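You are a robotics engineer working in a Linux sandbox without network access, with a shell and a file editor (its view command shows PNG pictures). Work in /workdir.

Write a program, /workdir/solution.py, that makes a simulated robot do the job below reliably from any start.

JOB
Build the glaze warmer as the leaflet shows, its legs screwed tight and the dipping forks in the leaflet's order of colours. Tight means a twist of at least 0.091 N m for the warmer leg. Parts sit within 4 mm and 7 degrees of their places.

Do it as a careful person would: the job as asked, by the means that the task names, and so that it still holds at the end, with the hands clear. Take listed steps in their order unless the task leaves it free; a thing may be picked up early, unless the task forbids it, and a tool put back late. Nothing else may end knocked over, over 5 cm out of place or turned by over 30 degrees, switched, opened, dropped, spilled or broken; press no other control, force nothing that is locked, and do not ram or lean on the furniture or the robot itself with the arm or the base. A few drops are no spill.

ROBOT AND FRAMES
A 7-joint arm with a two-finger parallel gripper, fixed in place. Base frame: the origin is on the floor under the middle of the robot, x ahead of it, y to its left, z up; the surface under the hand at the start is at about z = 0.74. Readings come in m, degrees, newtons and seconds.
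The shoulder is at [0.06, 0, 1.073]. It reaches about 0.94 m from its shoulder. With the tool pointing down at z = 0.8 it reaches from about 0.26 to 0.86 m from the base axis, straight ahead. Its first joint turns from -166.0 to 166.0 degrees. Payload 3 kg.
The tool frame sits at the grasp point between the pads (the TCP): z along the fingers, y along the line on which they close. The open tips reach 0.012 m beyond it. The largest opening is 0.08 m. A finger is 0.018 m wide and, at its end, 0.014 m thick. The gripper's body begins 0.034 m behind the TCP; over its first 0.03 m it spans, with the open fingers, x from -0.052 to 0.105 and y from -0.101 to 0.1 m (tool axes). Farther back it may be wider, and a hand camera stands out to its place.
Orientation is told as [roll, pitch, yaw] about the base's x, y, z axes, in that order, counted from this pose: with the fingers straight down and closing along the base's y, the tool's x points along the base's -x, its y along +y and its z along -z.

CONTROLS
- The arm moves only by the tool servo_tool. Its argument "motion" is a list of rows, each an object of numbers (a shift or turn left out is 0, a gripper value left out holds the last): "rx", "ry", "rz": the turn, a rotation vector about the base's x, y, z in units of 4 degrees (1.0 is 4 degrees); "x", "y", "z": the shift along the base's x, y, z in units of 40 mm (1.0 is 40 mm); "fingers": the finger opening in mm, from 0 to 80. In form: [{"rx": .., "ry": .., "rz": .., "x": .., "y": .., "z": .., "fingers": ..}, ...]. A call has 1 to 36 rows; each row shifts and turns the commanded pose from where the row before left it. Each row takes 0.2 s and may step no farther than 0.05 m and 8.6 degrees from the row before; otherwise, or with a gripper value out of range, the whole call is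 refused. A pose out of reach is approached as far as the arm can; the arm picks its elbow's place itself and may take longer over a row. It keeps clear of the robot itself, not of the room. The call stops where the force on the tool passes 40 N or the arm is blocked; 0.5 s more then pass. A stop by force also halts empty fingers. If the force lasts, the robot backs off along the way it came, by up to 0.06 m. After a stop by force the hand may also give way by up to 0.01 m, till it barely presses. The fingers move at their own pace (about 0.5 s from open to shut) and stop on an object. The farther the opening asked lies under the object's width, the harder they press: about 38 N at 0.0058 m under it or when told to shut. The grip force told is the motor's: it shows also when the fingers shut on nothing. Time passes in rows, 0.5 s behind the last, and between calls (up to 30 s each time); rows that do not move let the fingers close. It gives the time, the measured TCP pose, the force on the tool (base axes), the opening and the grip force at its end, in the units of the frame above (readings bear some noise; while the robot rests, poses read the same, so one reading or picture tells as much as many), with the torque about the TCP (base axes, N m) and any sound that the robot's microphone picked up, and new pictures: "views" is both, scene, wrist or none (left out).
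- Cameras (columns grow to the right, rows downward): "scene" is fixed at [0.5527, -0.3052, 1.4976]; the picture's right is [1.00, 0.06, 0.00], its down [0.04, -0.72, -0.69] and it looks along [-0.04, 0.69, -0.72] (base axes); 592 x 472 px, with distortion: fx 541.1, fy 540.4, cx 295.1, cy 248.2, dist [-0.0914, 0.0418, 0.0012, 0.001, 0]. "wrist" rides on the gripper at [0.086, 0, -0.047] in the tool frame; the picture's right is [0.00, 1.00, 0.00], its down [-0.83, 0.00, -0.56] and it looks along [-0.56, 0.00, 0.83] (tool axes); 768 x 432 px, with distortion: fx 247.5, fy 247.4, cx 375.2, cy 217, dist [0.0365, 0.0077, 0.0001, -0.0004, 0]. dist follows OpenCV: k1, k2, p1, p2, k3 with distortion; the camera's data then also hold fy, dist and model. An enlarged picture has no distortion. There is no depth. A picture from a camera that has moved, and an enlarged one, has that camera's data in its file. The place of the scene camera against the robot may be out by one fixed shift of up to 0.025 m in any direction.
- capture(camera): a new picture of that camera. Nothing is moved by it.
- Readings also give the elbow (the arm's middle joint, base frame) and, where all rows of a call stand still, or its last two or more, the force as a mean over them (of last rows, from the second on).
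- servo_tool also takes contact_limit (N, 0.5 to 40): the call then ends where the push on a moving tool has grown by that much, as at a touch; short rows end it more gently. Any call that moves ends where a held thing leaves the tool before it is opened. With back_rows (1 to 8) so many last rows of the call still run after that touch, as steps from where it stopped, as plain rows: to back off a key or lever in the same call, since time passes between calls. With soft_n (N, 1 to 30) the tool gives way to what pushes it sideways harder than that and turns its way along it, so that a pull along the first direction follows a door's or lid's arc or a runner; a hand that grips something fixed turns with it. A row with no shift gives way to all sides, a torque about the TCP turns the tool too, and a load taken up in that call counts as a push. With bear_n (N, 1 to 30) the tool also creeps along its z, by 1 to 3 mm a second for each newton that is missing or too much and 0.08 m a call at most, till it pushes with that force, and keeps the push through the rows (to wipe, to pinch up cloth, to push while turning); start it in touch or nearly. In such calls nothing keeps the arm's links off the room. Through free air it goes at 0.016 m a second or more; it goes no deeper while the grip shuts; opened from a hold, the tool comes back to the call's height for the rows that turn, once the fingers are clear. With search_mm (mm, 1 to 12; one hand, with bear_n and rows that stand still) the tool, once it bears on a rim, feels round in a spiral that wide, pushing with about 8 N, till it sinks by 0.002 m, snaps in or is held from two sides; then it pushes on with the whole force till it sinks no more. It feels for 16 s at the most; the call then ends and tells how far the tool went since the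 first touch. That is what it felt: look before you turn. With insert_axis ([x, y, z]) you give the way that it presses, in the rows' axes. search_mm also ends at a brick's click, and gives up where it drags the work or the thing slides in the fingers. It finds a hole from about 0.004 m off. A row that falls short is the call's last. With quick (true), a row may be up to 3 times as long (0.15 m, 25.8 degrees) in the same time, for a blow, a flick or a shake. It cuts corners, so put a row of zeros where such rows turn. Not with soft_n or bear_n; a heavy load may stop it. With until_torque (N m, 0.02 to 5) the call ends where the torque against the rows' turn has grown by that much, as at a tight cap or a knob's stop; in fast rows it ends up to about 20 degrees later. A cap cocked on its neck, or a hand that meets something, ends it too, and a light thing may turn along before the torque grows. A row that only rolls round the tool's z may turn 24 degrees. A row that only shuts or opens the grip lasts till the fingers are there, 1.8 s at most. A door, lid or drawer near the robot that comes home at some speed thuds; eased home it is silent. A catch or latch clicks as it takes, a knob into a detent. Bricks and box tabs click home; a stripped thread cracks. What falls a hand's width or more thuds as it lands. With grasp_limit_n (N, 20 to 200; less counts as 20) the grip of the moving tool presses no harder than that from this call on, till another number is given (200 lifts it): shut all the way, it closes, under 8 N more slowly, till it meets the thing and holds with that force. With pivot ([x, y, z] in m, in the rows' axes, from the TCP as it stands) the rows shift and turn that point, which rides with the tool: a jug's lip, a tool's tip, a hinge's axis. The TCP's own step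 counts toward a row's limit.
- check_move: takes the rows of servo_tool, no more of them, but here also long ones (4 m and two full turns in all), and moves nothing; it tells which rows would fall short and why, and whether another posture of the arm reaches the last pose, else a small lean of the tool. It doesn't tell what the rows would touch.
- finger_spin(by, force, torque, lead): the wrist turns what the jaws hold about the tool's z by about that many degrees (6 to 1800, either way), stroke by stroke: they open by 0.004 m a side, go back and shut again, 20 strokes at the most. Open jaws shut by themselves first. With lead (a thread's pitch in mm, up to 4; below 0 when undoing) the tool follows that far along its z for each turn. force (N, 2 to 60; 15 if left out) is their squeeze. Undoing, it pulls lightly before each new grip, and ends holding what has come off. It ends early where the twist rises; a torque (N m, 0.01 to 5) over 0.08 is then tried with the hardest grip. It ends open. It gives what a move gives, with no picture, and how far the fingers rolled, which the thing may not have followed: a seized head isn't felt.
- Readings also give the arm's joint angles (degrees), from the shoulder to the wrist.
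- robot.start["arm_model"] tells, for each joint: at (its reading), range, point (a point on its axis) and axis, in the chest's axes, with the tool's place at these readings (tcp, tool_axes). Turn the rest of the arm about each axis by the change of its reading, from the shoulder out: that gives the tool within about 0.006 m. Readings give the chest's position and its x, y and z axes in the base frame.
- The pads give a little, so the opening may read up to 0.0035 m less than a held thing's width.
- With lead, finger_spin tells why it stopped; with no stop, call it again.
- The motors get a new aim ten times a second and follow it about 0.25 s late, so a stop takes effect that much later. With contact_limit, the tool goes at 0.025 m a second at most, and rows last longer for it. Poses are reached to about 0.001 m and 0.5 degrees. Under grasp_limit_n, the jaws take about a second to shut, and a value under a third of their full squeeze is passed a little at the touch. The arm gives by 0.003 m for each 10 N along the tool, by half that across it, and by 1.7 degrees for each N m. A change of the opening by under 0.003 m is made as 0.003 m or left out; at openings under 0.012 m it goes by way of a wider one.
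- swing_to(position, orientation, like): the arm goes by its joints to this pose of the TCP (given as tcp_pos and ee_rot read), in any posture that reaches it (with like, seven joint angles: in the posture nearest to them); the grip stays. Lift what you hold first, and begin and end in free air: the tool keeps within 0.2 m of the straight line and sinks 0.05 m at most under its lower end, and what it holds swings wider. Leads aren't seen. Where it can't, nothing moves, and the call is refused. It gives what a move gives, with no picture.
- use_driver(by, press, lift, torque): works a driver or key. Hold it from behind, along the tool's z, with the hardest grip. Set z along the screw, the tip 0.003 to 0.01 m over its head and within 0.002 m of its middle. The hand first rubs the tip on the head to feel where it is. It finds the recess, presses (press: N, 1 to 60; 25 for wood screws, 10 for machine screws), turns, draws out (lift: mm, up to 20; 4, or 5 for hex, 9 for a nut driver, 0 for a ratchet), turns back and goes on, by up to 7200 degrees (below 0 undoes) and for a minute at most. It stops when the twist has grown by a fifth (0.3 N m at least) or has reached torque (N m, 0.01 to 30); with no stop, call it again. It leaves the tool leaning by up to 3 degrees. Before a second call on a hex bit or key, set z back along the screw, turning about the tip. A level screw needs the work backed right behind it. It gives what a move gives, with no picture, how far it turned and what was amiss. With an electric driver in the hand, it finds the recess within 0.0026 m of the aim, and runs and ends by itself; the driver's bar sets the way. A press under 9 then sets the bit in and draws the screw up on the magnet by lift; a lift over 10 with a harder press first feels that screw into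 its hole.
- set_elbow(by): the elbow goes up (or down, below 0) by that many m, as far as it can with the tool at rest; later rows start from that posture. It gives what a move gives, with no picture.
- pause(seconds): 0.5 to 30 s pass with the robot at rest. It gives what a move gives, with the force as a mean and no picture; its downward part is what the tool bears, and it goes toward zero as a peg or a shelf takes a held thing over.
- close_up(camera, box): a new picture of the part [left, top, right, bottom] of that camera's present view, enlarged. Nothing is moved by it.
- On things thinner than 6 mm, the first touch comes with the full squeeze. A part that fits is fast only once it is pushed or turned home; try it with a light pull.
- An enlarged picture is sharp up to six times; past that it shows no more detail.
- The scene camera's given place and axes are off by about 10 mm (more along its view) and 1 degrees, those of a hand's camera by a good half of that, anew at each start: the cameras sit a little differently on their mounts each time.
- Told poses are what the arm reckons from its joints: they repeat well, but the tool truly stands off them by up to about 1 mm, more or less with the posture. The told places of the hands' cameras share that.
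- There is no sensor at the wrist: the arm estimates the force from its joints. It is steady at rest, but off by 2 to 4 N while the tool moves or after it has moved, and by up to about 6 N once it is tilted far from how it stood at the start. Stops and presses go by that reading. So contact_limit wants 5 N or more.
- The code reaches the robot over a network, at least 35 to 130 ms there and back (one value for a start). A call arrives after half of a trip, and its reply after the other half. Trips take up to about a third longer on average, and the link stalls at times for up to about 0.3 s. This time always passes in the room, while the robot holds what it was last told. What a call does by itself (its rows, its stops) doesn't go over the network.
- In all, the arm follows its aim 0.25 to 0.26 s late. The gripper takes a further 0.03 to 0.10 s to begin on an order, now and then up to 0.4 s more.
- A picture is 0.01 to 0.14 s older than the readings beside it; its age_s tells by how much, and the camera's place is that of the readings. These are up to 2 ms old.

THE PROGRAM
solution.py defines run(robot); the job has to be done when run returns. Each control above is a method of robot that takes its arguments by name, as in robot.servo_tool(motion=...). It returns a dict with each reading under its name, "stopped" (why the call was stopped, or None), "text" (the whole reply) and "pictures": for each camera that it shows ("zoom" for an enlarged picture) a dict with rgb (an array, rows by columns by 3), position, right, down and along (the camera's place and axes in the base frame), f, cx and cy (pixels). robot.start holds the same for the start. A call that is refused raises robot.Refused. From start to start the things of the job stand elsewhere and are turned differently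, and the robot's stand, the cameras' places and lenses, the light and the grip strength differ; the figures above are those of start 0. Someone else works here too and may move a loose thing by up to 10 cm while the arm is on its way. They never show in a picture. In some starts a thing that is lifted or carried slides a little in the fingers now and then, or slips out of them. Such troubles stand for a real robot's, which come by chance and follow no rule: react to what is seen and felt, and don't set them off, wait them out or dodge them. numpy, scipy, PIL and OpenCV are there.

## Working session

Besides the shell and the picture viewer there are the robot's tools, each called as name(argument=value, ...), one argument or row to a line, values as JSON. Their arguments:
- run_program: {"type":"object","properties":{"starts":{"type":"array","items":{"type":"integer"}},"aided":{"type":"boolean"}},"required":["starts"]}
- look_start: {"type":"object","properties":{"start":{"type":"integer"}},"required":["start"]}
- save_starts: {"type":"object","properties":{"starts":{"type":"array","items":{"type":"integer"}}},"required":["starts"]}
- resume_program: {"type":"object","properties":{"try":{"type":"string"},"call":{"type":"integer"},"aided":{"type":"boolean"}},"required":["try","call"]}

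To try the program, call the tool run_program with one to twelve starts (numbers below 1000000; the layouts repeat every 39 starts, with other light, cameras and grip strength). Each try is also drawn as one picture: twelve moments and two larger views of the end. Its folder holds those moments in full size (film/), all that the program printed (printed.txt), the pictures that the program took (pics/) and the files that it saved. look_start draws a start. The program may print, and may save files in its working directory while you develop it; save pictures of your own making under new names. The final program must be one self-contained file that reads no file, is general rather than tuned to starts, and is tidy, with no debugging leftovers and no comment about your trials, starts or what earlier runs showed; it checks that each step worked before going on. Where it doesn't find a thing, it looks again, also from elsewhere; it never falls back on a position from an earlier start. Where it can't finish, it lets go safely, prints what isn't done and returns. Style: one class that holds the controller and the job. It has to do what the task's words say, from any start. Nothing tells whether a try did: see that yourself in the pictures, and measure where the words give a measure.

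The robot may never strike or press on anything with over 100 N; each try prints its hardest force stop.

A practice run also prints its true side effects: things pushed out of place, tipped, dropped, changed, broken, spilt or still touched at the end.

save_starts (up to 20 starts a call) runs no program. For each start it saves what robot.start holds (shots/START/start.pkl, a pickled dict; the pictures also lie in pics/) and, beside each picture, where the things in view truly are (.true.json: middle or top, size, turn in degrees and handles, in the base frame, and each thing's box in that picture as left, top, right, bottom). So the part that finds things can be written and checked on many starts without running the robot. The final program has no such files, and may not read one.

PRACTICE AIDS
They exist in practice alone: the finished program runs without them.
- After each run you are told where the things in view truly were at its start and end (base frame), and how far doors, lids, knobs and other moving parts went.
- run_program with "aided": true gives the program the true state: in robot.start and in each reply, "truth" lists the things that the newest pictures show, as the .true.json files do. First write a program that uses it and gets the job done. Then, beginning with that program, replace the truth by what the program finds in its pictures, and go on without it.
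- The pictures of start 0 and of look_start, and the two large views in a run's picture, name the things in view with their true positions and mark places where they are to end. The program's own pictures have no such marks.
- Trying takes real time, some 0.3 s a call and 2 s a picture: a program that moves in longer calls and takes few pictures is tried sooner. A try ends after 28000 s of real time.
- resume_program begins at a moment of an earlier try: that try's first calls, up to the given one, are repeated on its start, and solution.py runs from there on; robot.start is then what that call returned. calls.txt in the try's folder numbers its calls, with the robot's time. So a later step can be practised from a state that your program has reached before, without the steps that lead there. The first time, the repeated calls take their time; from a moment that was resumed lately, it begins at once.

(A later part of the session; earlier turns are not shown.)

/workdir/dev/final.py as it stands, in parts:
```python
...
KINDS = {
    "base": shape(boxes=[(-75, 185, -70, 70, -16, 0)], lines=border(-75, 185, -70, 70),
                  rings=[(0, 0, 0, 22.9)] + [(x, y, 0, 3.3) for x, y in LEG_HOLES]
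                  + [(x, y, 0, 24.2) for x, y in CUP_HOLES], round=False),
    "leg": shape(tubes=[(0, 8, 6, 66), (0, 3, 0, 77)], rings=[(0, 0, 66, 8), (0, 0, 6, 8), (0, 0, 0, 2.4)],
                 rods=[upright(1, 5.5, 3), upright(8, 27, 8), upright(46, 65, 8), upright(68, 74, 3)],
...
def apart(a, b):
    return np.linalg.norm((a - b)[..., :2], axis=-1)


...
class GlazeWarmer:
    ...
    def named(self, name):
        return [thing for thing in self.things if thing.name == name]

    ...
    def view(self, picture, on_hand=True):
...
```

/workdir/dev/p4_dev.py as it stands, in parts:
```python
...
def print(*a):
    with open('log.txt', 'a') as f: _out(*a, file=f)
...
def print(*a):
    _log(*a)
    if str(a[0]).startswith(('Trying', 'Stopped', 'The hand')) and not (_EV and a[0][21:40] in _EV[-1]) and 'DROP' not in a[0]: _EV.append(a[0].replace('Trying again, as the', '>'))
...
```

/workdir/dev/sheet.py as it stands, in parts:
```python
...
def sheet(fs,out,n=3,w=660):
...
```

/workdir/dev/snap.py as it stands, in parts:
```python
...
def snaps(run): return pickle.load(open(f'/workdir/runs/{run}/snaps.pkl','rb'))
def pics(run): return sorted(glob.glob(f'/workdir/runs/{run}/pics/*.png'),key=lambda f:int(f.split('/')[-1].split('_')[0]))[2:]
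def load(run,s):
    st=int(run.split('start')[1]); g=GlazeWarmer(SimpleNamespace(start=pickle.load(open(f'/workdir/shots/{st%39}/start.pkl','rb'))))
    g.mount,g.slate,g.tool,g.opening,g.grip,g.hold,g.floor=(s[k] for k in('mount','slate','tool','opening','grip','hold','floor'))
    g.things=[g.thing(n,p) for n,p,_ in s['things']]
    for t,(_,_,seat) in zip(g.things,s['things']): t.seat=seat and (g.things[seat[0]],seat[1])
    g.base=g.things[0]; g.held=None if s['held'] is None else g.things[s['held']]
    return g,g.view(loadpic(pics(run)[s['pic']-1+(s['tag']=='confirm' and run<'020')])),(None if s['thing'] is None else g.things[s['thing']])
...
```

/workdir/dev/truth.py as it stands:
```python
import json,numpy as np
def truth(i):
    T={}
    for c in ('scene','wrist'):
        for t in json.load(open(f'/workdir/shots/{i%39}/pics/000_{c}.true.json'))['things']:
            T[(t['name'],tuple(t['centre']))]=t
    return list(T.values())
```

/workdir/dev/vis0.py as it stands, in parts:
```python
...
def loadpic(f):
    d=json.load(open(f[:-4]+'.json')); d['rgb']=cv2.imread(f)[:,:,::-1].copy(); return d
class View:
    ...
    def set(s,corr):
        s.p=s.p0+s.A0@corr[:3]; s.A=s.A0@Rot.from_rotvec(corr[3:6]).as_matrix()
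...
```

run_program(
  starts=[0,1,2,3,4,6,8,10],
  aided=true,
)

```text
start 0: the program ran to its end; ended at 1056 s after 444 calls; force stops 0; side effects: none; picture: runs/032_start0/film.png
truly, at the start (base frame, m): warmer base middle [0.499, 0.315, 0.758], turned -45.0 degrees; candle holder middle [0.382, 0.467, 0.759], turned -45.0 degrees; tealight middle [0.247, 0.596, 0.758], turned 162.0 degrees; wind screen middle [0.304, 0.683, 0.766], turned 21.0 degrees; top plate middle [0.419, 0.593, 0.766], turned -45.0 degrees; glaze pot middle [0.795, 0.229, 0.775], turned -35.0 degrees; glaze pot lid middle [0.651, 0.349, 0.765], turned 73.0 degrees; dip cup middle [0.652, 0.195, 0.767], turned -74.0 degrees; dip cup middle [0.746, 0.124, 0.767], turned -45.0 degrees; blue dipping fork middle [0.666, 0.069, 0.811], turned -45.0 degrees; green dipping fork middle [0.603, 0.133, 0.811], turned -45.0 degrees; yellow dipping fork middle [0.698, 0.037, 0.811], turned -45.0 degrees; pink dipping fork middle [0.635, 0.101, 0.811], turned -45.0 degrees; warmer leg middle [0.221, 0.514, 0.798], turned -45.0 degrees; warmer leg middle [0.253, 0.483, 0.798], turned -45.0 degrees; warmer leg middle [0.285, 0.451, 0.798], turned -45.0 degrees
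truly, at the end (base frame, m): warmer base middle [0.498, 0.314, 0.758], turned -45.0 degrees; tealight middle [0.382, 0.45, 0.758], turned 177.0 degrees; top plate middle [0.473, 0.338, 0.829], turned -45.0 degrees; glaze pot middle [0.442, 0.371, 0.842], turned -45.0 degrees; glaze pot lid middle [0.459, 0.352, 0.877], turned 78.0 degrees; dip cup middle [0.538, 0.227, 0.776], turned -164.0 degrees; dip cup middle [0.586, 0.275, 0.776], turned -122.0 degrees; blue dipping fork middle [0.667, 0.069, 0.811], turned -45.0 degrees; green dipping fork middle [0.603, 0.132, 0.811], turned -45.0 degrees; yellow dipping fork middle [0.698, 0.037, 0.811], turned -45.0 degrees; pink dipping fork middle [0.635, 0.101, 0.811], turned -45.0 degrees; warmer leg middle [0.399, 0.353, 0.799], turned 15.0 degrees; warmer leg middle [0.46, 0.292, 0.799], turned -22.0 degrees; warmer leg middle [0.52, 0.353, 0.799], turned -37.0 degrees; beech work board middle [0.538, 0.353, 0.745], turned -45.0 degrees; leg block middle [0.268, 0.466, 0.758], turned -45.0 degrees
#155 holder DROP-11 (lift 116 way 42) | #190 tealight DROP-6 (lift 110 way 295) | > tealight can't be reached. | #232 screen DROP-1 (lift 117 way 1) | #282 cup DROP-0 (lift 47 way 59) | #319 cup DROP-21 (lift 91 way 29) | #354 pot DROP22 (lift 110 way 7) | > base was not found again. | #413 lid DROP-15 (lift 148 way 6)

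start 1: the program ran to its end; ended at 1373 s after 628 calls; force stops 0; side effects: none; picture: runs/032_start1/film.png
truly, at the start (base frame, m): warmer base middle [0.481, 0.389, 0.758], turned 132.0 degrees; candle holder middle [0.296, 0.723, 0.759], turned 1.0 degrees; tealight middle [0.305, 0.616, 0.758], turned -64.0 degrees; wind screen middle [0.234, 0.668, 0.766], turned -147.0 degrees; top plate middle [0.419, 0.663, 0.766], turned -45.0 degrees; glaze pot middle [0.748, 0.37, 0.775], turned -53.0 degrees; glaze pot lid middle [0.614, 0.506, 0.765], turned -70.0 degrees; dip cup middle [0.674, 0.244, 0.767], turned -121.0 degrees; dip cup middle [0.844, 0.228, 0.767], turned 160.0 degrees; blue dipping fork middle [0.666, 0.14, 0.811], turned -45.0 degrees; green dipping fork middle [0.603, 0.203, 0.811], turned -45.0 degrees; yellow dipping fork middle [0.698, 0.108, 0.811], turned -45.0 degrees; pink dipping fork middle [0.635, 0.171, 0.811], turned -45.0 degrees; warmer leg middle [0.221, 0.585, 0.798], turned -45.0 degrees; warmer leg middle [0.253, 0.553, 0.798], turned -45.0 degrees; warmer leg middle [0.285, 0.521, 0.798], turned -45.0 degrees
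truly, at the end (base frame, m): warmer base middle [0.48, 0.388, 0.758], turned 132.0 degrees; wind screen middle [0.517, 0.347, 0.782], turned 153.0 degrees; top plate middle [0.504, 0.361, 0.829], turned 132.0 degrees; glaze pot middle [0.533, 0.328, 0.842], turned 132.0 degrees; glaze pot lid middle [0.529, 0.359, 0.883], turned -68.0 degrees; dip cup middle [0.445, 0.478, 0.776], turned 1.0 degrees; dip cup middle [0.394, 0.432, 0.776], turned 122.0 degrees; blue dipping fork middle [0.667, 0.14, 0.811], turned -45.0 degrees; green dipping fork middle [0.603, 0.203, 0.811], turned -45.0 degrees; yellow dipping fork middle [0.698, 0.108, 0.811], turned -45.0 degrees; pink dipping fork middle [0.635, 0.171, 0.811], turned -45.0 degrees; warmer leg middle [0.578, 0.344, 0.799], turned -25.0 degrees; fork block middle [0.651, 0.155, 0.781], turned -45.0 degrees; beech work board middle [0.537, 0.424, 0.745], turned -45.0 degrees
#156 holder DROP-0 (lift 88 way 2) | #191 tealight DROP-13 (lift 107 way 4) | #225 screen DROP-6 (lift 113 way 2) | #279 cup DROP12 (lift 120 way 6) | #316 cup DROP15 (lift 113 way 26) | > base was not found again. | #375 pot DROP-3 (lift 119 way 21) | #409 lid DROP-31 (lift 150 way 164) | Trying again, as not found: lid.

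start 2: the program ran to its end; ended at 993 s after 428 calls; force stops 0; side effects: none; picture: runs/032_start2/film.png
truly, at the start (base frame, m): warmer base middle [0.53, 0.343, 0.758], turned -48.0 degrees; candle holder middle [0.402, 0.51, 0.759], turned 125.0 degrees; tealight middle [0.368, 0.558, 0.758], turned -48.0 degrees; wind screen middle [0.33, 0.683, 0.766], turned 26.0 degrees; top plate middle [0.463, 0.624, 0.766], turned -48.0 degrees; glaze pot middle [0.816, 0.248, 0.775], turned 55.0 degrees; glaze pot lid middle [0.606, 0.472, 0.765], turned 146.0 degrees; dip cup middle [0.671, 0.21, 0.767], turned -28.0 degrees; dip cup middle [0.826, 0.117, 0.767], turned -45.0 degrees; blue dipping fork middle [0.687, 0.089, 0.811], turned -48.0 degrees; green dipping fork middle [0.626, 0.156, 0.811], turned -48.0 degrees; yellow dipping fork middle [0.717, 0.056, 0.811], turned -48.0 degrees; pink dipping fork middle [0.656, 0.123, 0.811], turned -48.0 degrees; warmer leg middle [0.262, 0.555, 0.798], turned -48.0 degrees; warmer leg middle [0.293, 0.522, 0.798], turned -48.0 degrees; warmer leg middle [0.323, 0.489, 0.798], turned -48.0 degrees
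truly, at the end (base frame, m): warmer base middle [0.529, 0.342, 0.758], turned -48.0 degrees; candle holder middle [0.492, 0.382, 0.768], turned 78.0 degrees; tealight middle [0.491, 0.381, 0.777], turned -76.0 degrees; wind screen middle [0.355, 0.62, 0.766], turned 27.0 degrees; top plate middle [0.505, 0.368, 0.829], turned -48.0 degrees; glaze pot middle [0.498, 0.35, 0.858], turned -23.0 degrees; glaze pot lid middle [0.606, 0.472, 0.765], turned 146.0 degrees; dip cup middle [0.565, 0.252, 0.776], turned -147.0 degrees; dip cup middle [0.615, 0.299, 0.776], turned 42.0 degrees; blue dipping fork middle [0.687, 0.089, 0.811], turned -48.0 degrees; green dipping fork middle [0.626, 0.156, 0.811], turned -48.0 degrees; yellow dipping fork middle [0.717, 0.056, 0.811], turned -48.0 degrees; pink dipping fork middle [0.657, 0.123, 0.811], turned -48.0 degrees; warmer leg middle [0.431, 0.385, 0.799], turned 12.0 degrees; warmer leg middle [0.495, 0.443, 0.799], turned -18.0 degrees; warmer leg middle [0.489, 0.322, 0.799], turned -29.0 degrees
#155 holder DROP-16 (lift 115 way 6) | #190 tealight DROP8 (lift 116 way 34) | #202 tealight is not where it was (lift 0 way 0) | #236 screen DROP0 (lift 107 way 89) | #248 screen is not where it was (lift 0 way 0) | #257 screen is not where it was (lift 0 way 0) | #266 screen is not where it was (lift 0 way 0) | #275 screen is not where it was (lift 0 way 0) | #284 screen is not where it was (lift 0 way 0) | #293 screen is not where it was (lift 0 way 0) | #319 cup DROP23 (lift 82 way 38) | #356 cup DROP0 (lift 82 way 166) | #391 pot DROP-20 (lift 123 way 293) | > pot can't be reached.

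start 3: the program ran to its end; ended at 1017 s after 400 calls; force stops 0; side effects: none; picture: runs/032_start3/film.png
truly, at the start (base frame, m): warmer base middle [0.534, 0.35, 0.758], turned -45.0 degrees; candle holder middle [0.383, 0.549, 0.759], turned -11.0 degrees; tealight middle [0.322, 0.588, 0.758], turned -36.0 degrees; wind screen middle [0.343, 0.719, 0.766], turned -73.0 degrees; top plate middle [0.454, 0.628, 0.766], turned -45.0 degrees; glaze pot middle [0.838, 0.251, 0.775], turned -45.0 degrees; glaze pot lid middle [0.655, 0.464, 0.765], turned 66.0 degrees; dip cup middle [0.689, 0.238, 0.767], turned -102.0 degrees; dip cup middle [0.781, 0.159, 0.767], turned -45.0 degrees; blue dipping fork middle [0.702, 0.104, 0.811], turned -45.0 degrees; green dipping fork middle [0.638, 0.168, 0.811], turned -45.0 degrees; yellow dipping fork middle [0.734, 0.072, 0.811], turned -45.0 degrees; pink dipping fork middle [0.67, 0.136, 0.811], turned -45.0 degrees; warmer leg middle [0.256, 0.55, 0.798], turned -45.0 degrees; warmer leg middle [0.288, 0.518, 0.798], turned -45.0 degrees; warmer leg middle [0.32, 0.486, 0.798], turned -45.0 degrees
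truly, at the end (base frame, m): warmer base middle [0.533, 0.35, 0.758], turned -45.0 degrees; tealight middle [0.322, 0.588, 0.758], turned -36.0 degrees; wind screen middle [0.343, 0.719, 0.766], turned -73.0 degrees; top plate middle [0.509, 0.375, 0.829], turned -45.0 degrees; glaze pot middle [0.477, 0.407, 0.842], turned -44.0 degrees; glaze pot lid middle [0.495, 0.39, 0.877], turned 111.0 degrees; dip cup middle [0.635, 0.242, 0.775], turned -149.0 degrees; dip cup middle [0.62, 0.311, 0.776], turned -154.0 degrees; blue dipping fork middle [0.702, 0.104, 0.811], turned -45.0 degrees; green dipping fork middle [0.638, 0.168, 0.811], turned -45.0 degrees; yellow dipping fork middle [0.734, 0.072, 0.811], turned -45.0 degrees; pink dipping fork middle [0.67, 0.136, 0.811], turned -45.0 degrees; warmer leg middle [0.434, 0.389, 0.799], turned 14.0 degrees; warmer leg middle [0.494, 0.45, 0.799], turned -16.0 degrees; warmer leg middle [0.494, 0.328, 0.799], turned -22.0 degrees; warmer leg middle [0.555, 0.389, 0.799], turned -25.0 degrees
#155 holder DROP-30 (lift 116 way 183) | > holder can't be reached. | #212 cup DROP0 (lift 82 way 60) | #224 cup is not where it was (lift 0 way 0) | #233 cup is not where it was (lift 0 way 0) | #242 cup is not where it was (lift 0 way 0) | #251 cup is not where it was (lift 0 way 0) | #260 cup is not where it was (lift 0 way 0) | #269 cup is not where it was (lift 0 way 0) | #280 cup DROP-5 (lift 89 way 4) | #315 pot DROP27 (lift 114 way 32) | > base was not found again. | #371 lid DROP-6 (lift 145 way 3)

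start 4: the program ran to its end; ended at 1058 s after 445 calls; force stops 0; side effects: none; picture: runs/032_start4/film.png
truly, at the start (base frame, m): warmer base middle [0.357, 0.385, 0.758], turned -45.0 degrees; candle holder middle [0.234, 0.531, 0.759], turned -69.0 degrees; tealight middle [0.154, 0.602, 0.758], turned -102.0 degrees; wind screen middle [0.191, 0.752, 0.766], turned 115.0 degrees; top plate middle [0.277, 0.663, 0.766], turned -45.0 degrees; glaze pot middle [0.703, 0.262, 0.775], turned 65.0 degrees; glaze pot lid middle [0.458, 0.522, 0.765], turned 97.0 degrees; dip cup middle [0.513, 0.245, 0.767], turned 134.0 degrees; dip cup middle [0.639, 0.15, 0.767], turned -70.0 degrees; blue dipping fork middle [0.525, 0.14, 0.811], turned -45.0 degrees; green dipping fork middle [0.461, 0.203, 0.811], turned -45.0 degrees; yellow dipping fork middle [0.557, 0.108, 0.811], turned -45.0 degrees; pink dipping fork middle [0.493, 0.171, 0.811], turned -45.0 degrees; warmer leg middle [0.08, 0.585, 0.798], turned -45.0 degrees; warmer leg middle [0.111, 0.553, 0.798], turned -45.0 degrees; warmer leg middle [0.143, 0.521, 0.798], turned -45.0 degrees
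truly, at the end (base frame, m): warmer base middle [0.358, 0.385, 0.758], turned -45.0 degrees; candle holder middle [0.318, 0.423, 0.768], turned -174.0 degrees; wind screen middle [0.318, 0.424, 0.782], turned 38.0 degrees; top plate middle [0.331, 0.41, 0.829], turned -45.0 degrees; glaze pot middle [0.317, 0.392, 0.856], turned -67.0 degrees; glaze pot lid middle [0.458, 0.522, 0.765], turned 97.0 degrees; dip cup middle [0.398, 0.297, 0.776], turned 24.0 degrees; dip cup middle [0.636, 0.227, 0.777], turned -43.0 degrees; blue dipping fork middle [0.525, 0.14, 0.811], turned -45.0 degrees; green dipping fork middle [0.462, 0.203, 0.811], turned -45.0 degrees; yellow dipping fork middle [0.557, 0.108, 0.811], turned -45.0 degrees; pink dipping fork middle [0.493, 0.171, 0.811], turned -45.0 degrees; warmer leg middle [0.258, 0.423, 0.799], turned 12.0 degrees; warmer leg middle [0.319, 0.484, 0.799], turned 3.0 degrees; warmer leg middle [0.319, 0.363, 0.799], turned -5.0 degrees; warmer leg middle [0.38, 0.424, 0.799], turned -5.0 degrees
#154 holder DROP-32 (lift 112 way 40) | #189 tealight DROP-8 (lift 108 way 6) | #208 tealight slipped out of the fingers (lift 94 way 79) | #242 screen DROP0 (lift 106 way 26) | #292 cup DROP0 (lift 77 way 10) | #330 cup DROP-21 (lift 71 way 56) | #342 cup is not where it was (lift 0 way 0) | #351 cup is not where it was (lift 0 way 0) | #360 cup is not where it was (lift 0 way 0) | #369 cup is not where it was (lift 0 way 0) | #378 cup is not where it was (lift 0 way 0) | #387 cup is not where it was (lift 0 way 0) | #397 pot slid [-1. -0. 13.] [ 0. -0.  1.] sh0.85 lift 87 way 1 | #398 pot DROP-0 (lift 102 way 361) | #408 detour pot | #410 pot is not where it was (lift 0 way 0) | #417 detour pot | #419 pot is not where it was (lift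 0 way 0) | > pot can't be reached.

start 6: the program ran to its end; ended at 1055 s after 438 calls; force stops 0; side effects: none; picture: runs/032_start6/film.png
truly, at the start (base frame, m): warmer base middle [0.463, 0.35, 0.758], turned -45.0 degrees; candle holder middle [0.346, 0.502, 0.759], turned -45.0 degrees; tealight middle [0.262, 0.555, 0.758], turned 121.0 degrees; wind screen middle [0.276, 0.713, 0.766], turned -134.0 degrees; top plate middle [0.383, 0.628, 0.766], turned -45.0 degrees; glaze pot middle [0.841, 0.199, 0.775], turned 27.0 degrees; glaze pot lid middle [0.515, 0.493, 0.765], turned 109.0 degrees; dip cup middle [0.747, 0.099, 0.767], turned 56.0 degrees; dip cup middle [0.731, 0.28, 0.767], turned 121.0 degrees; blue dipping fork middle [0.631, 0.104, 0.811], turned -45.0 degrees; green dipping fork middle [0.567, 0.168, 0.811], turned -45.0 degrees; yellow dipping fork middle [0.663, 0.072, 0.811], turned -45.0 degrees; pink dipping fork middle [0.599, 0.136, 0.811], turned -45.0 degrees; warmer leg middle [0.186, 0.55, 0.798], turned -45.0 degrees; warmer leg middle [0.217, 0.518, 0.798], turned -45.0 degrees; warmer leg middle [0.249, 0.486, 0.798], turned -45.0 degrees
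truly, at the end (base frame, m): warmer base middle [0.463, 0.35, 0.758], turned -45.0 degrees; wind screen middle [0.423, 0.389, 0.782], turned -158.0 degrees; top plate middle [0.438, 0.375, 0.829], turned -45.0 degrees; glaze pot middle [0.413, 0.407, 0.839], turned -58.0 degrees; glaze pot lid middle [0.516, 0.493, 0.765], turned 109.0 degrees; dip cup middle [0.591, 0.277, 0.777], turned 70.0 degrees; dip cup middle [0.502, 0.263, 0.776], turned -10.0 degrees; blue dipping fork middle [0.631, 0.104, 0.811], turned -45.0 degrees; green dipping fork middle [0.568, 0.168, 0.811], turned -45.0 degrees; yellow dipping fork middle [0.663, 0.072, 0.811], turned -45.0 degrees; pink dipping fork middle [0.599, 0.136, 0.811], turned -45.0 degrees; warmer leg middle [0.363, 0.388, 0.799], turned 8.0 degrees; warmer leg middle [0.423, 0.449, 0.799], turned -22.0 degrees; warmer leg middle [0.424, 0.328, 0.799], turned -33.0 degrees; warmer leg middle [0.485, 0.389, 0.799], turned -33.0 degrees; beech work board middle [0.502, 0.389, 0.745], turned -45.0 degrees
#155 holder DROP-11 (lift 114 way 3) | #190 tealight DROP-0 (lift 98 way 2) | #227 screen DROP-3 (lift 117 way 2) | #277 cup DROP16 (lift 46 way 108) | #289 cup is not where it was (lift 0 way 0) | #304 cup slid [ 1.  2. -4.] [-1.  2. -0.] sh0.62 lift 39 way 3 | #306 cup slid [-1. -2.  1.] [-0. -0. -0.] sh0.67 lift 35 way 136 | #308 cup slid [ 7. -1. -4.] [-0.  1.  0.] sh0.74 lift 39 way 138 | #327 cup DROP-22 (lift 91 way 250) | #339 cup is not where it was (lift 0 way 0) | #348 cup is not where it was (lift 0 way 0) | #357 cup is not where it was (lift 0 way 0) | #366 cup is not where it was (lift 0 way 0) | #375 cup is not where it was (lift 0 way 0) | #384 cup is not where it was (lift 0 way 0) | #395 pot DROP-25 (lift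 124 way 414) | > pot can't be reached. | #414 detour pot | #416 pot is not where it was (lift 0 way 0) | > pot can't be reached.

start 8: the program ran to its end; ended at 965 s after 412 calls; force stops 0; side effects: none; picture: runs/032_start8/film.png
truly, at the start (base frame, m): warmer base middle [0.463, 0.353, 0.758], turned -43.0 degrees; candle holder middle [0.3, 0.555, 0.759], turned 116.0 degrees; tealight middle [0.255, 0.705, 0.758], turned 123.0 degrees; wind screen middle [0.206, 0.64, 0.766], turned 58.0 degrees; top plate middle [0.373, 0.628, 0.766], turned -43.0 degrees; glaze pot middle [0.797, 0.262, 0.775], turned 140.0 degrees; glaze pot lid middle [0.587, 0.43, 0.765], turned -143.0 degrees; dip cup middle [0.643, 0.239, 0.767], turned -43.0 degrees; dip cup middle [0.769, 0.125, 0.767], turned 120.0 degrees; blue dipping fork middle [0.639, 0.113, 0.811], turned -43.0 degrees; green dipping fork middle [0.573, 0.175, 0.811], turned -43.0 degrees; yellow dipping fork middle [0.672, 0.083, 0.811], turned -43.0 degrees; pink dipping fork middle [0.606, 0.144, 0.811], turned -43.0 degrees; warmer leg middle [0.179, 0.544, 0.798], turned -43.0 degrees; warmer leg middle [0.211, 0.513, 0.798], turned -43.0 degrees; warmer leg middle [0.244, 0.482, 0.798], turned -43.0 degrees
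truly, at the end (base frame, m): warmer base middle [0.461, 0.352, 0.758], turned -43.0 degrees; tealight middle [0.255, 0.705, 0.758], turned 123.0 degrees; wind screen middle [0.206, 0.64, 0.766], turned 58.0 degrees; top plate middle [0.435, 0.375, 0.829], turned -43.0 degrees; glaze pot middle [0.402, 0.404, 0.842], turned -42.0 degrees; glaze pot lid middle [0.538, 0.419, 0.773], turned -150.0 degrees; dip cup middle [0.504, 0.266, 0.776], turned -127.0 degrees; dip cup middle [0.551, 0.316, 0.776], turned 118.0 degrees; blue dipping fork middle [0.639, 0.113, 0.811], turned -43.0 degrees; green dipping fork middle [0.573, 0.175, 0.811], turned -43.0 degrees; yellow dipping fork middle [0.672, 0.083, 0.811], turned -43.0 degrees; pink dipping fork middle [0.606, 0.144, 0.811], turned -43.0 degrees; warmer leg middle [0.36, 0.386, 0.799], turned 15.0 degrees; warmer leg middle [0.418, 0.45, 0.799], turned -16.0 degrees; warmer leg middle [0.423, 0.328, 0.799], turned -29.0 degrees; warmer leg middle [0.481, 0.391, 0.799], turned -27.0 degrees
#148 holder is not where it was (lift 0 way 0) | #164 holder DROP0 (lift 93 way 115) | > holder can't be reached. | #201 plate slid [-0. -1. 12.] [ 0.  0. -0.] sh0.96 lift 87 way 1 | > plate slid too far in the fingers. | #236 cup DROP-18 (lift 50 way 11) | #273 cup DROP-0 (lift 82 way 1) | #308 pot DROP-8 (lift 120 way 32) | #342 lid slipped out of the fingers (lift 128 way 0) | #358 lid DROP-1 (lift 146 way 43) | #370 lid is not where it was (lift 0 way 0) | #379 lid is not where it was (lift 0 way 0) | #388 lid is not where it was (lift 0 way 0) | #397 lid is not where it was (lift 0 way 0) | #406 lid is not where it was (lift 0 way 0)

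start 10: the program ran to its end; ended at 1369 s after 625 calls; force stops 0; side effects: none; picture: runs/032_start10/film.png
truly, at the start (base frame, m): warmer base middle [0.493, 0.325, 0.758], turned -45.0 degrees; candle holder middle [0.377, 0.478, 0.759], turned -45.0 degrees; tealight middle [0.325, 0.513, 0.758], turned 132.0 degrees; wind screen middle [0.306, 0.675, 0.766], turned 58.0 degrees; top plate middle [0.415, 0.603, 0.766], turned -45.0 degrees; glaze pot middle [0.74, 0.284, 0.775], turned -76.0 degrees; glaze pot lid middle [0.617, 0.394, 0.765], turned -179.0 degrees; dip cup middle [0.796, 0.177, 0.767], turned -48.0 degrees; dip cup middle [0.762, 0.092, 0.767], turned -46.0 degrees; blue dipping fork middle [0.66, 0.078, 0.811], turned -45.0 degrees; green dipping fork middle [0.596, 0.142, 0.811], turned -45.0 degrees; yellow dipping fork middle [0.691, 0.046, 0.811], turned -45.0 degrees; pink dipping fork middle [0.628, 0.11, 0.811], turned -45.0 degrees; warmer leg middle [0.217, 0.526, 0.798], turned -45.0 degrees; warmer leg middle [0.248, 0.494, 0.798], turned -45.0 degrees; warmer leg middle [0.28, 0.462, 0.798], turned -45.0 degrees
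truly, at the end (base frame, m): warmer base middle [0.492, 0.324, 0.758], turned -45.0 degrees; wind screen middle [0.455, 0.362, 0.782], turned 3.0 degrees; top plate middle [0.466, 0.349, 0.829], turned -45.0 degrees; glaze pot middle [0.832, 0.361, 0.765], turned -9.0 degrees; glaze pot lid middle [0.617, 0.394, 0.765], turned -179.0 degrees; dip cup middle [0.532, 0.237, 0.776], turned -64.0 degrees; dip cup middle [0.58, 0.285, 0.776], turned -99.0 degrees; blue dipping fork middle [0.66, 0.078, 0.811], turned -45.0 degrees; green dipping fork middle [0.597, 0.142, 0.811], turned -45.0 degrees; yellow dipping fork middle [0.691, 0.046, 0.811], turned -45.0 degrees; pink dipping fork middle [0.628, 0.11, 0.811], turned -45.0 degrees; warmer leg middle [0.392, 0.362, 0.799], turned 16.0 degrees; warmer leg middle [0.453, 0.424, 0.799], turned -14.0 degrees; warmer leg middle [0.454, 0.302, 0.799], turned -21.0 degrees; warmer leg middle [0.514, 0.363, 0.799], turned -22.0 degrees; fork block middle [0.644, 0.094, 0.781], turned -45.0 degrees
#153 holder slipped out of the fingers (lift 18 way 0) | #169 holder DROP-6 (lift 114 way 60) | #179 detour holder | #187 holder slid [-1.  1. -0.] [-0. -1.  0.] sh0.50 lift 80 way 2 | #189 holder slid [ 3. -1. -1.] [0. 4. 0.] sh0.55 lift 22 way 116 | #191 holder slid [ 0. -0.  0.] [0. 2. 0.] sh0.62 lift 21 way 117 | #193 holder slid [ 7. -2.  4.] [ 1. 16.  0.] sh0.59 lift 18 way 110 | #195 holder slid [ 1. -0. -1.] [ 0.  0. -0.] sh0.63 lift 21 way 117 | #196 search holder | #226 tealight DROP-14 (lift 115 way 119) | > tealight can't be reached. | #268 screen DROP26 (lift 122 way 182) | #301 plate slipped out of the fingers (lift 99 way 1) | #332 cup DROP-0 (lift 65 way 24) | #367 cup DROP-3 (lift 69 way 117) | #386 cup slid [-1.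  1. -0.] [-0. -1. -0.] sh0.63 lift 51 way 2 | #405 pot DROP-26 (lift 123 way 18) | Trying again, as not found: pot.
```

```bash
cd /workdir; for r in runs/032_*; do echo "== $r"; grep -E "^TRUTH|^Stopped" $r/log.txt | cut -c1-130 | awk '/^TRUTH/{if(l)print l; l=$0} /^Stopped/{print l " ==> " $0; l=""} END{if(l)print l}' | grep -v -E "^TRUTH [a-z]+ \[(\(\[[0-9., ]+\], 0, [-0-9.]+\),? ?)+\]$" | sed 's/TRUTH //'; done; grep -B14 "base was not found" runs/032_start0/log.txt | cut -c1-170 | head -40
```

```text
== runs/032_start0
tealight [([0.429, 0.393, 0.785], 90, -150.0)] ==> Stopped tealight the tealight can't be reached
== runs/032_start1
screen [([0.186, 0.762, 0.756], 180, -168.0)]
lid [([0.529, 0.359, 0.883], 0, -68.0)] ==> Stopped lid not found: lid
== runs/032_start10
holder [([0.407, 0.442, 0.768], 32, -55.0)]
tealight [([0.393, 0.435, 0.769], 90, 45.0)] ==> Stopped tealight the tealight can't be reached
pot [([0.832, 0.361, 0.765], 180, -9.0)] ==> Stopped pot not found: pot
== runs/032_start2
screen [([0.356, 0.62, 0.775], 22, 20.0)] ==> Stopped screen the screen is not where it was
pot [([0.498, 0.35, 0.858], 59, -23.0)] ==> Stopped pot the pot can't be reached
== runs/032_start3
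holder [([0.51, 0.387, 0.775], 0, -7.0)] ==> Stopped holder the holder can't be reached
cup [([0.635, 0.242, 0.775], 29, -149.0), ([0.781, 0.159, 0.767], 0, -45.0)] ==> Stopped cup the cup is not where it was
cup [([0.635, 0.242, 0.775], 29, -149.0), ([0.781, 0.162, 0.767], 0, -45.0)]
== runs/032_start4
cup [([0.398, 0.297, 0.776], 0, 24.0), ([0.636, 0.227, 0.777], 90, -43.0)] ==> Stopped cup the cup is not where it was
pot [([0.362, 0.4, 0.856], 0, -23.0)] ==> Stopped pot the pot can't be reached
== runs/032_start6
cup [([0.747, 0.099, 0.767], 0, 56.0), ([0.627, 0.299, 0.769], 5, 85.0)]
cup [([0.591, 0.277, 0.777], 42, 70.0), ([0.502, 0.263, 0.776], 0, -10.0)] ==> Stopped cup the cup is not where it was
pot [([0.413, 0.407, 0.839], 20, -58.0)] ==> Stopped pot the pot can't be reached
== runs/032_start8
holder [([0.405, 0.401, 0.774], 19, 60.0)] ==> Stopped holder the holder can't be reached
lid [([0.538, 0.419, 0.773], 16, -150.0)] ==> Stopped lid the lid is not where it was
   #362 close_up {'camera': 'wrist', 'box': [377, 0, 768, 220]}
  settle plate share 0.00 shift [-8. -8.  0.]
  settle plate share 0.00 shift [-3. -3.  0.]
  settle plate share 0.25 shift [ 1.24  2.09 -0.97]
  settle plate share 0.26 shift [-0.22  0.98 -1.19]
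   #363 t935 servo_tool 3 {} -> [ 800.3  208.6 1000.2] [-0.2, 6.3, 20.9] F[0.3, -0.2, -0.6] T[-0.01, -0.13, 0.19] w80.1
      TEXT out of reach, approached as far as the arm can: row 1 (row 1: the arm is stretched; short by 0.01 m and 0.0 degrees)
   #364 t936 servo_tool 16 {} -> [ 799.4  207.9 1007. ] [-0.2, 6.2, 20.9] F[0.3, -0.4, -1.3] T[0.03, -0.1, 0.12] w80.1
      TEXT out of reach, approached as far as the arm can: row 1 (row 1: the arm is stretched; short by 0.008 m and 0.0 degrees)
   #365 close_up {'camera': 'wrist', 'box': [377, 0, 768, 220]}
  settle plate share 0.00 shift [-8. -8.  0.]
  settle plate share 0.00 shift [-3. -3.  0.]
  settle plate share 0.27 shift [0.72 0.63 0.26]
  settle plate share 0.27 shift [-0.62  0.74  0.43]
Trying again, as the base was not found again.
--
   #373 close_up {'camera': 'wrist', 'box': [376, 0, 768, 221]}
  settle plate share 0.00 shift [-8. -8.  0.]
  settle plate share 0.00 shift [-3. -3.  0.]
  settle plate share 0.22 shift [ 0.19 -1.53  1.97]
  settle plate share 0.19 shift [ 1.35  0.13 -0.36]
   #374 t957 servo_tool 1 {} -> [ 792.   205.8 1040.3] [-0.2, 6.3, 20.9] F[0.0, 1.2, -0.6] T[-0.13, 0.02, 0.23] w80.1
      TEXT out of reach, approached as far as the arm can: row 1 (row 1: the arm is stretched; short by 0.02 m and 0.0 degrees)
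   #375 t958 servo_tool 14 {} -> [ 791.3  205.7 1045.6] [-0.2, 6.1, 20.9] F[0.8, 0.9, 0.2] T[-0.1, 0.19, 0.11] w80.1
      TEXT out of reach, approached as far as the arm can: row 1 (row 1: the arm is stretched; short by 0.015 m and 0.0 degrees)
   #376 close_up {'camera': 'wrist', 'box': [376, 0, 768, 221]}
  settle plate share 0.00 shift [-8. -8.  0.]
  settle plate share 0.00 shift [-3. -3.  0.]
  settle plate share 0.25 shift [-0.02 -0.64  1.2 ]
  settle plate share 0.23 shift [1.13 0.51 0.03]
Trying again, as the base was not found again.
--
   #434 t1047 servo_tool 1 {} -> [460.2 351.  909.3] [-0.1, 0.1, 45.0] F[0.7, 0.0, -2.3] T[-0.1, -0.02, 0.11] w15.0
   #435 close_up {'camera': 'wrist', 'box': [200, 168, 574, 379]}
  grip share 1.00 [-0.12  0.67 26.48] axis [ 0.09 -0.21]
  support pot n 108 share 0.97 shift [0.02 0.37 0.63] dyaw 0.02; held-seat [ 0.42 -0.11 21.93] lean 0.11
  goal [459.78 351.11 887.37]
   #436 t1050 servo_tool 4 {'contact_limit': 7} -> [460.3 351.2 896.5] [-0.4, -0.2, 45.0] F[-0.2, -0.3, -1.5] T[-0.12, -0.04, 0.24] w15.0
   #437 t1052 servo_tool 8 {'contact_limit': 7} -> [459.7 351.1 887.1] [-0.1, 0.1, 45.0] F[0.4, -2.1, 0.2] T[0.13, 0.11, 0.22] w15.0 STOP stopped in row 8: the force on t
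   #438 t1053 servo_tool 1 {} -> [459.7 351.1 887.1] [-0.1, 0.1, 45.0] F[0.5, -2.1, 0.1] T[0.12, 0.14, 0.22] w20.9
```

```bash
cd /workdir; grep -c "out of reach" runs/02[168]_*/log.txt runs/03[012]_*/log.txt | grep -v ":0" | tr '\n' ' '; echo; grep -h -B1 "out of reach" runs/02[68]_*/log.txt runs/03[01]_*/log.txt | cut -c1-190 | head -20; sed -n 1,20p dev/vis0.py | grep -A8 "def loadpic"; cat dev/sheet.py | head -20
```

```text
runs/032_start0/log.txt:16 runs/032_start1/log.txt:16 runs/032_start3/log.txt:14 
def loadpic(f):
    d=json.load(open(f[:-4]+'.json')); d['rgb']=cv2.imread(f)[:,:,::-1].copy(); return d
class View:
    def __init__(s,pic,corr=None):
        s.rgb=pic['rgb']; s.p0=np.array(pic['position'],float)
        A=np.array([pic['right'],pic['down'],pic['along']],float).T
        u,_,vt=np.linalg.svd(A); s.A0=u@vt
        s.f=np.array([pic['f'],pic.get('fy',pic['f'])]); s.c=np.array([pic['cx'],pic['cy']])
        s.dist=np.array(pic.get('dist',np.zeros(5)),float)
import cv2,glob,sys,numpy as np
def sheet(fs,out,n=3,w=660):
    ims=[]
    for f in fs:
        im=cv2.imread(f) if isinstance(f,str) else f
        h=int(w*9/16); s=min(w/im.shape[1],h/im.shape[0]); im=cv2.resize(im,None,fx=s,fy=s,interpolation=cv2.INTER_AREA if s<1 else cv2.INTER_CUBIC)
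        c=np.zeros((h,w,3),np.uint8); c[:min(h,im.shape[0]),:min(w,im.shape[1])]=im[:h,:w]
        if isinstance(f,str): cv2.putText(c,f.split('/')[-1][:-4],(3,14),0,.5,(0,255,255),1)
        ims.append(c)
    while len(ims)%n: ims.append(ims[0]*0)
    cv2.imwrite(out,np.vstack([np.hstack(ims[j:j+n]) for j in range(0,len(ims),n)]))
if __name__=='__main__':
    sheet(sys.argv[3:],'/workdir/dev/t.png',int(sys.argv[1]),int(sys.argv[2]))
```

```bash
cd /workdir/dev; cat > tum.py <<'E'
from snap import *
import re,ast
def cases(pattern):
    out=[]
    for d in sorted(glob.glob(f'/workdir/runs/{pattern}')):
        run=d.split('/')[-1]; L=open(d+'/log.txt').read().splitlines(); S=snaps(run); P=pics(run); call=0
        for l in L:
            m=re.match(r'\s+#(\d+) ',l)
            if m: call=int(m[1])
            if l.startswith('TRUTH'):
                name=l.split()[1]; tr=ast.literal_eval(l[l.index('['):])
                ss=[s for s in S if s['call']>call]
                if not ss or ss[0]['tag']!='detect': continue
                out.append((run,name,tr,ss,P))
    return out
def views_of(case):
    run,name,tr,ss,P=case; g,v,_=load(run,ss[0]); cam=np.linalg.inv(v.tool)@v.told; V=[]; seen=set()
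    for s in ss:
        if s['tag']=='detect' and s['pic'] not in seen and len(V)<3 and s['call']<=ss[0]['call']+7:
            seen.add(s['pic']); V.append(load(run,s)[1])
    w=g.view(loadpic(P[ss[0]['pic']-2])); w.tool=w.told@np.linalg.inv(cam); w.opening=.08
    extra=[load(run,s)[1] for s in ss[:3] if s['tag']=='settle'][:1]
    known=[t.pose[:3,3] for t in g.named(name)]
    tr=[t for t in tr if not any(apart(np.array(t[0]),k)<.008 for k in known)] or [None]
    return g,V,w,extra,tr[0]
if __name__=='__main__':
    ims=[]
    for c in cases('032_*'):
        g,V,w,extra,tr=views_of(c)
        odd=tr is None or tr[1]>2 or tr[0][2]>.7505+KINDS[c[1]].top/2+.003
        if odd: print(c[0],c[1],tr,len(V),len(extra)); ims.append(V[0].rgb[...,::-1].copy())
    sheet(ims,'/workdir/dev/t.png',4,400)
E
OMP_NUM_THREADS=1 python3 tum.py
```

```text
032_start0 tealight ([0.429, 0.393, 0.785], 90, -150.0) 1 0
032_start1 screen ([0.186, 0.762, 0.756], 180, -168.0) 1 1
032_start1 lid ([0.529, 0.359, 0.883], 0, -68.0) 3 0
032_start10 holder ([0.407, 0.442, 0.768], 32, -55.0) 1 1
032_start10 tealight ([0.393, 0.435, 0.769], 90, 45.0) 1 0
032_start10 pot ([0.832, 0.361, 0.765], 180, -9.0) 3 0
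032_start2 screen ([0.356, 0.62, 0.775], 22, 20.0) 1 1
032_start2 pot ([0.498, 0.35, 0.858], 59, -23.0) 1 1
032_start3 holder ([0.51, 0.387, 0.775], 0, -7.0) 1 0
032_start3 cup ([0.635, 0.242, 0.775], 29, -149.0) 1 1
032_start3 cup ([0.635, 0.242, 0.775], 29, -149.0) 1 1
032_start4 cup ([0.636, 0.227, 0.777], 90, -43.0) 1 1
032_start4 pot ([0.362, 0.4, 0.856], 0, -23.0) 1 1
032_start6 cup ([0.627, 0.299, 0.769], 5, 85.0) 1 1
032_start6 cup ([0.591, 0.277, 0.777], 42, 70.0) 1 1
032_start6 pot ([0.413, 0.407, 0.839], 20, -58.0) 1 1
032_start8 holder ([0.405, 0.401, 0.774], 19, 60.0) 1 0
032_start8 lid ([0.538, 0.419, 0.773], 16, -150.0) 1 1
```

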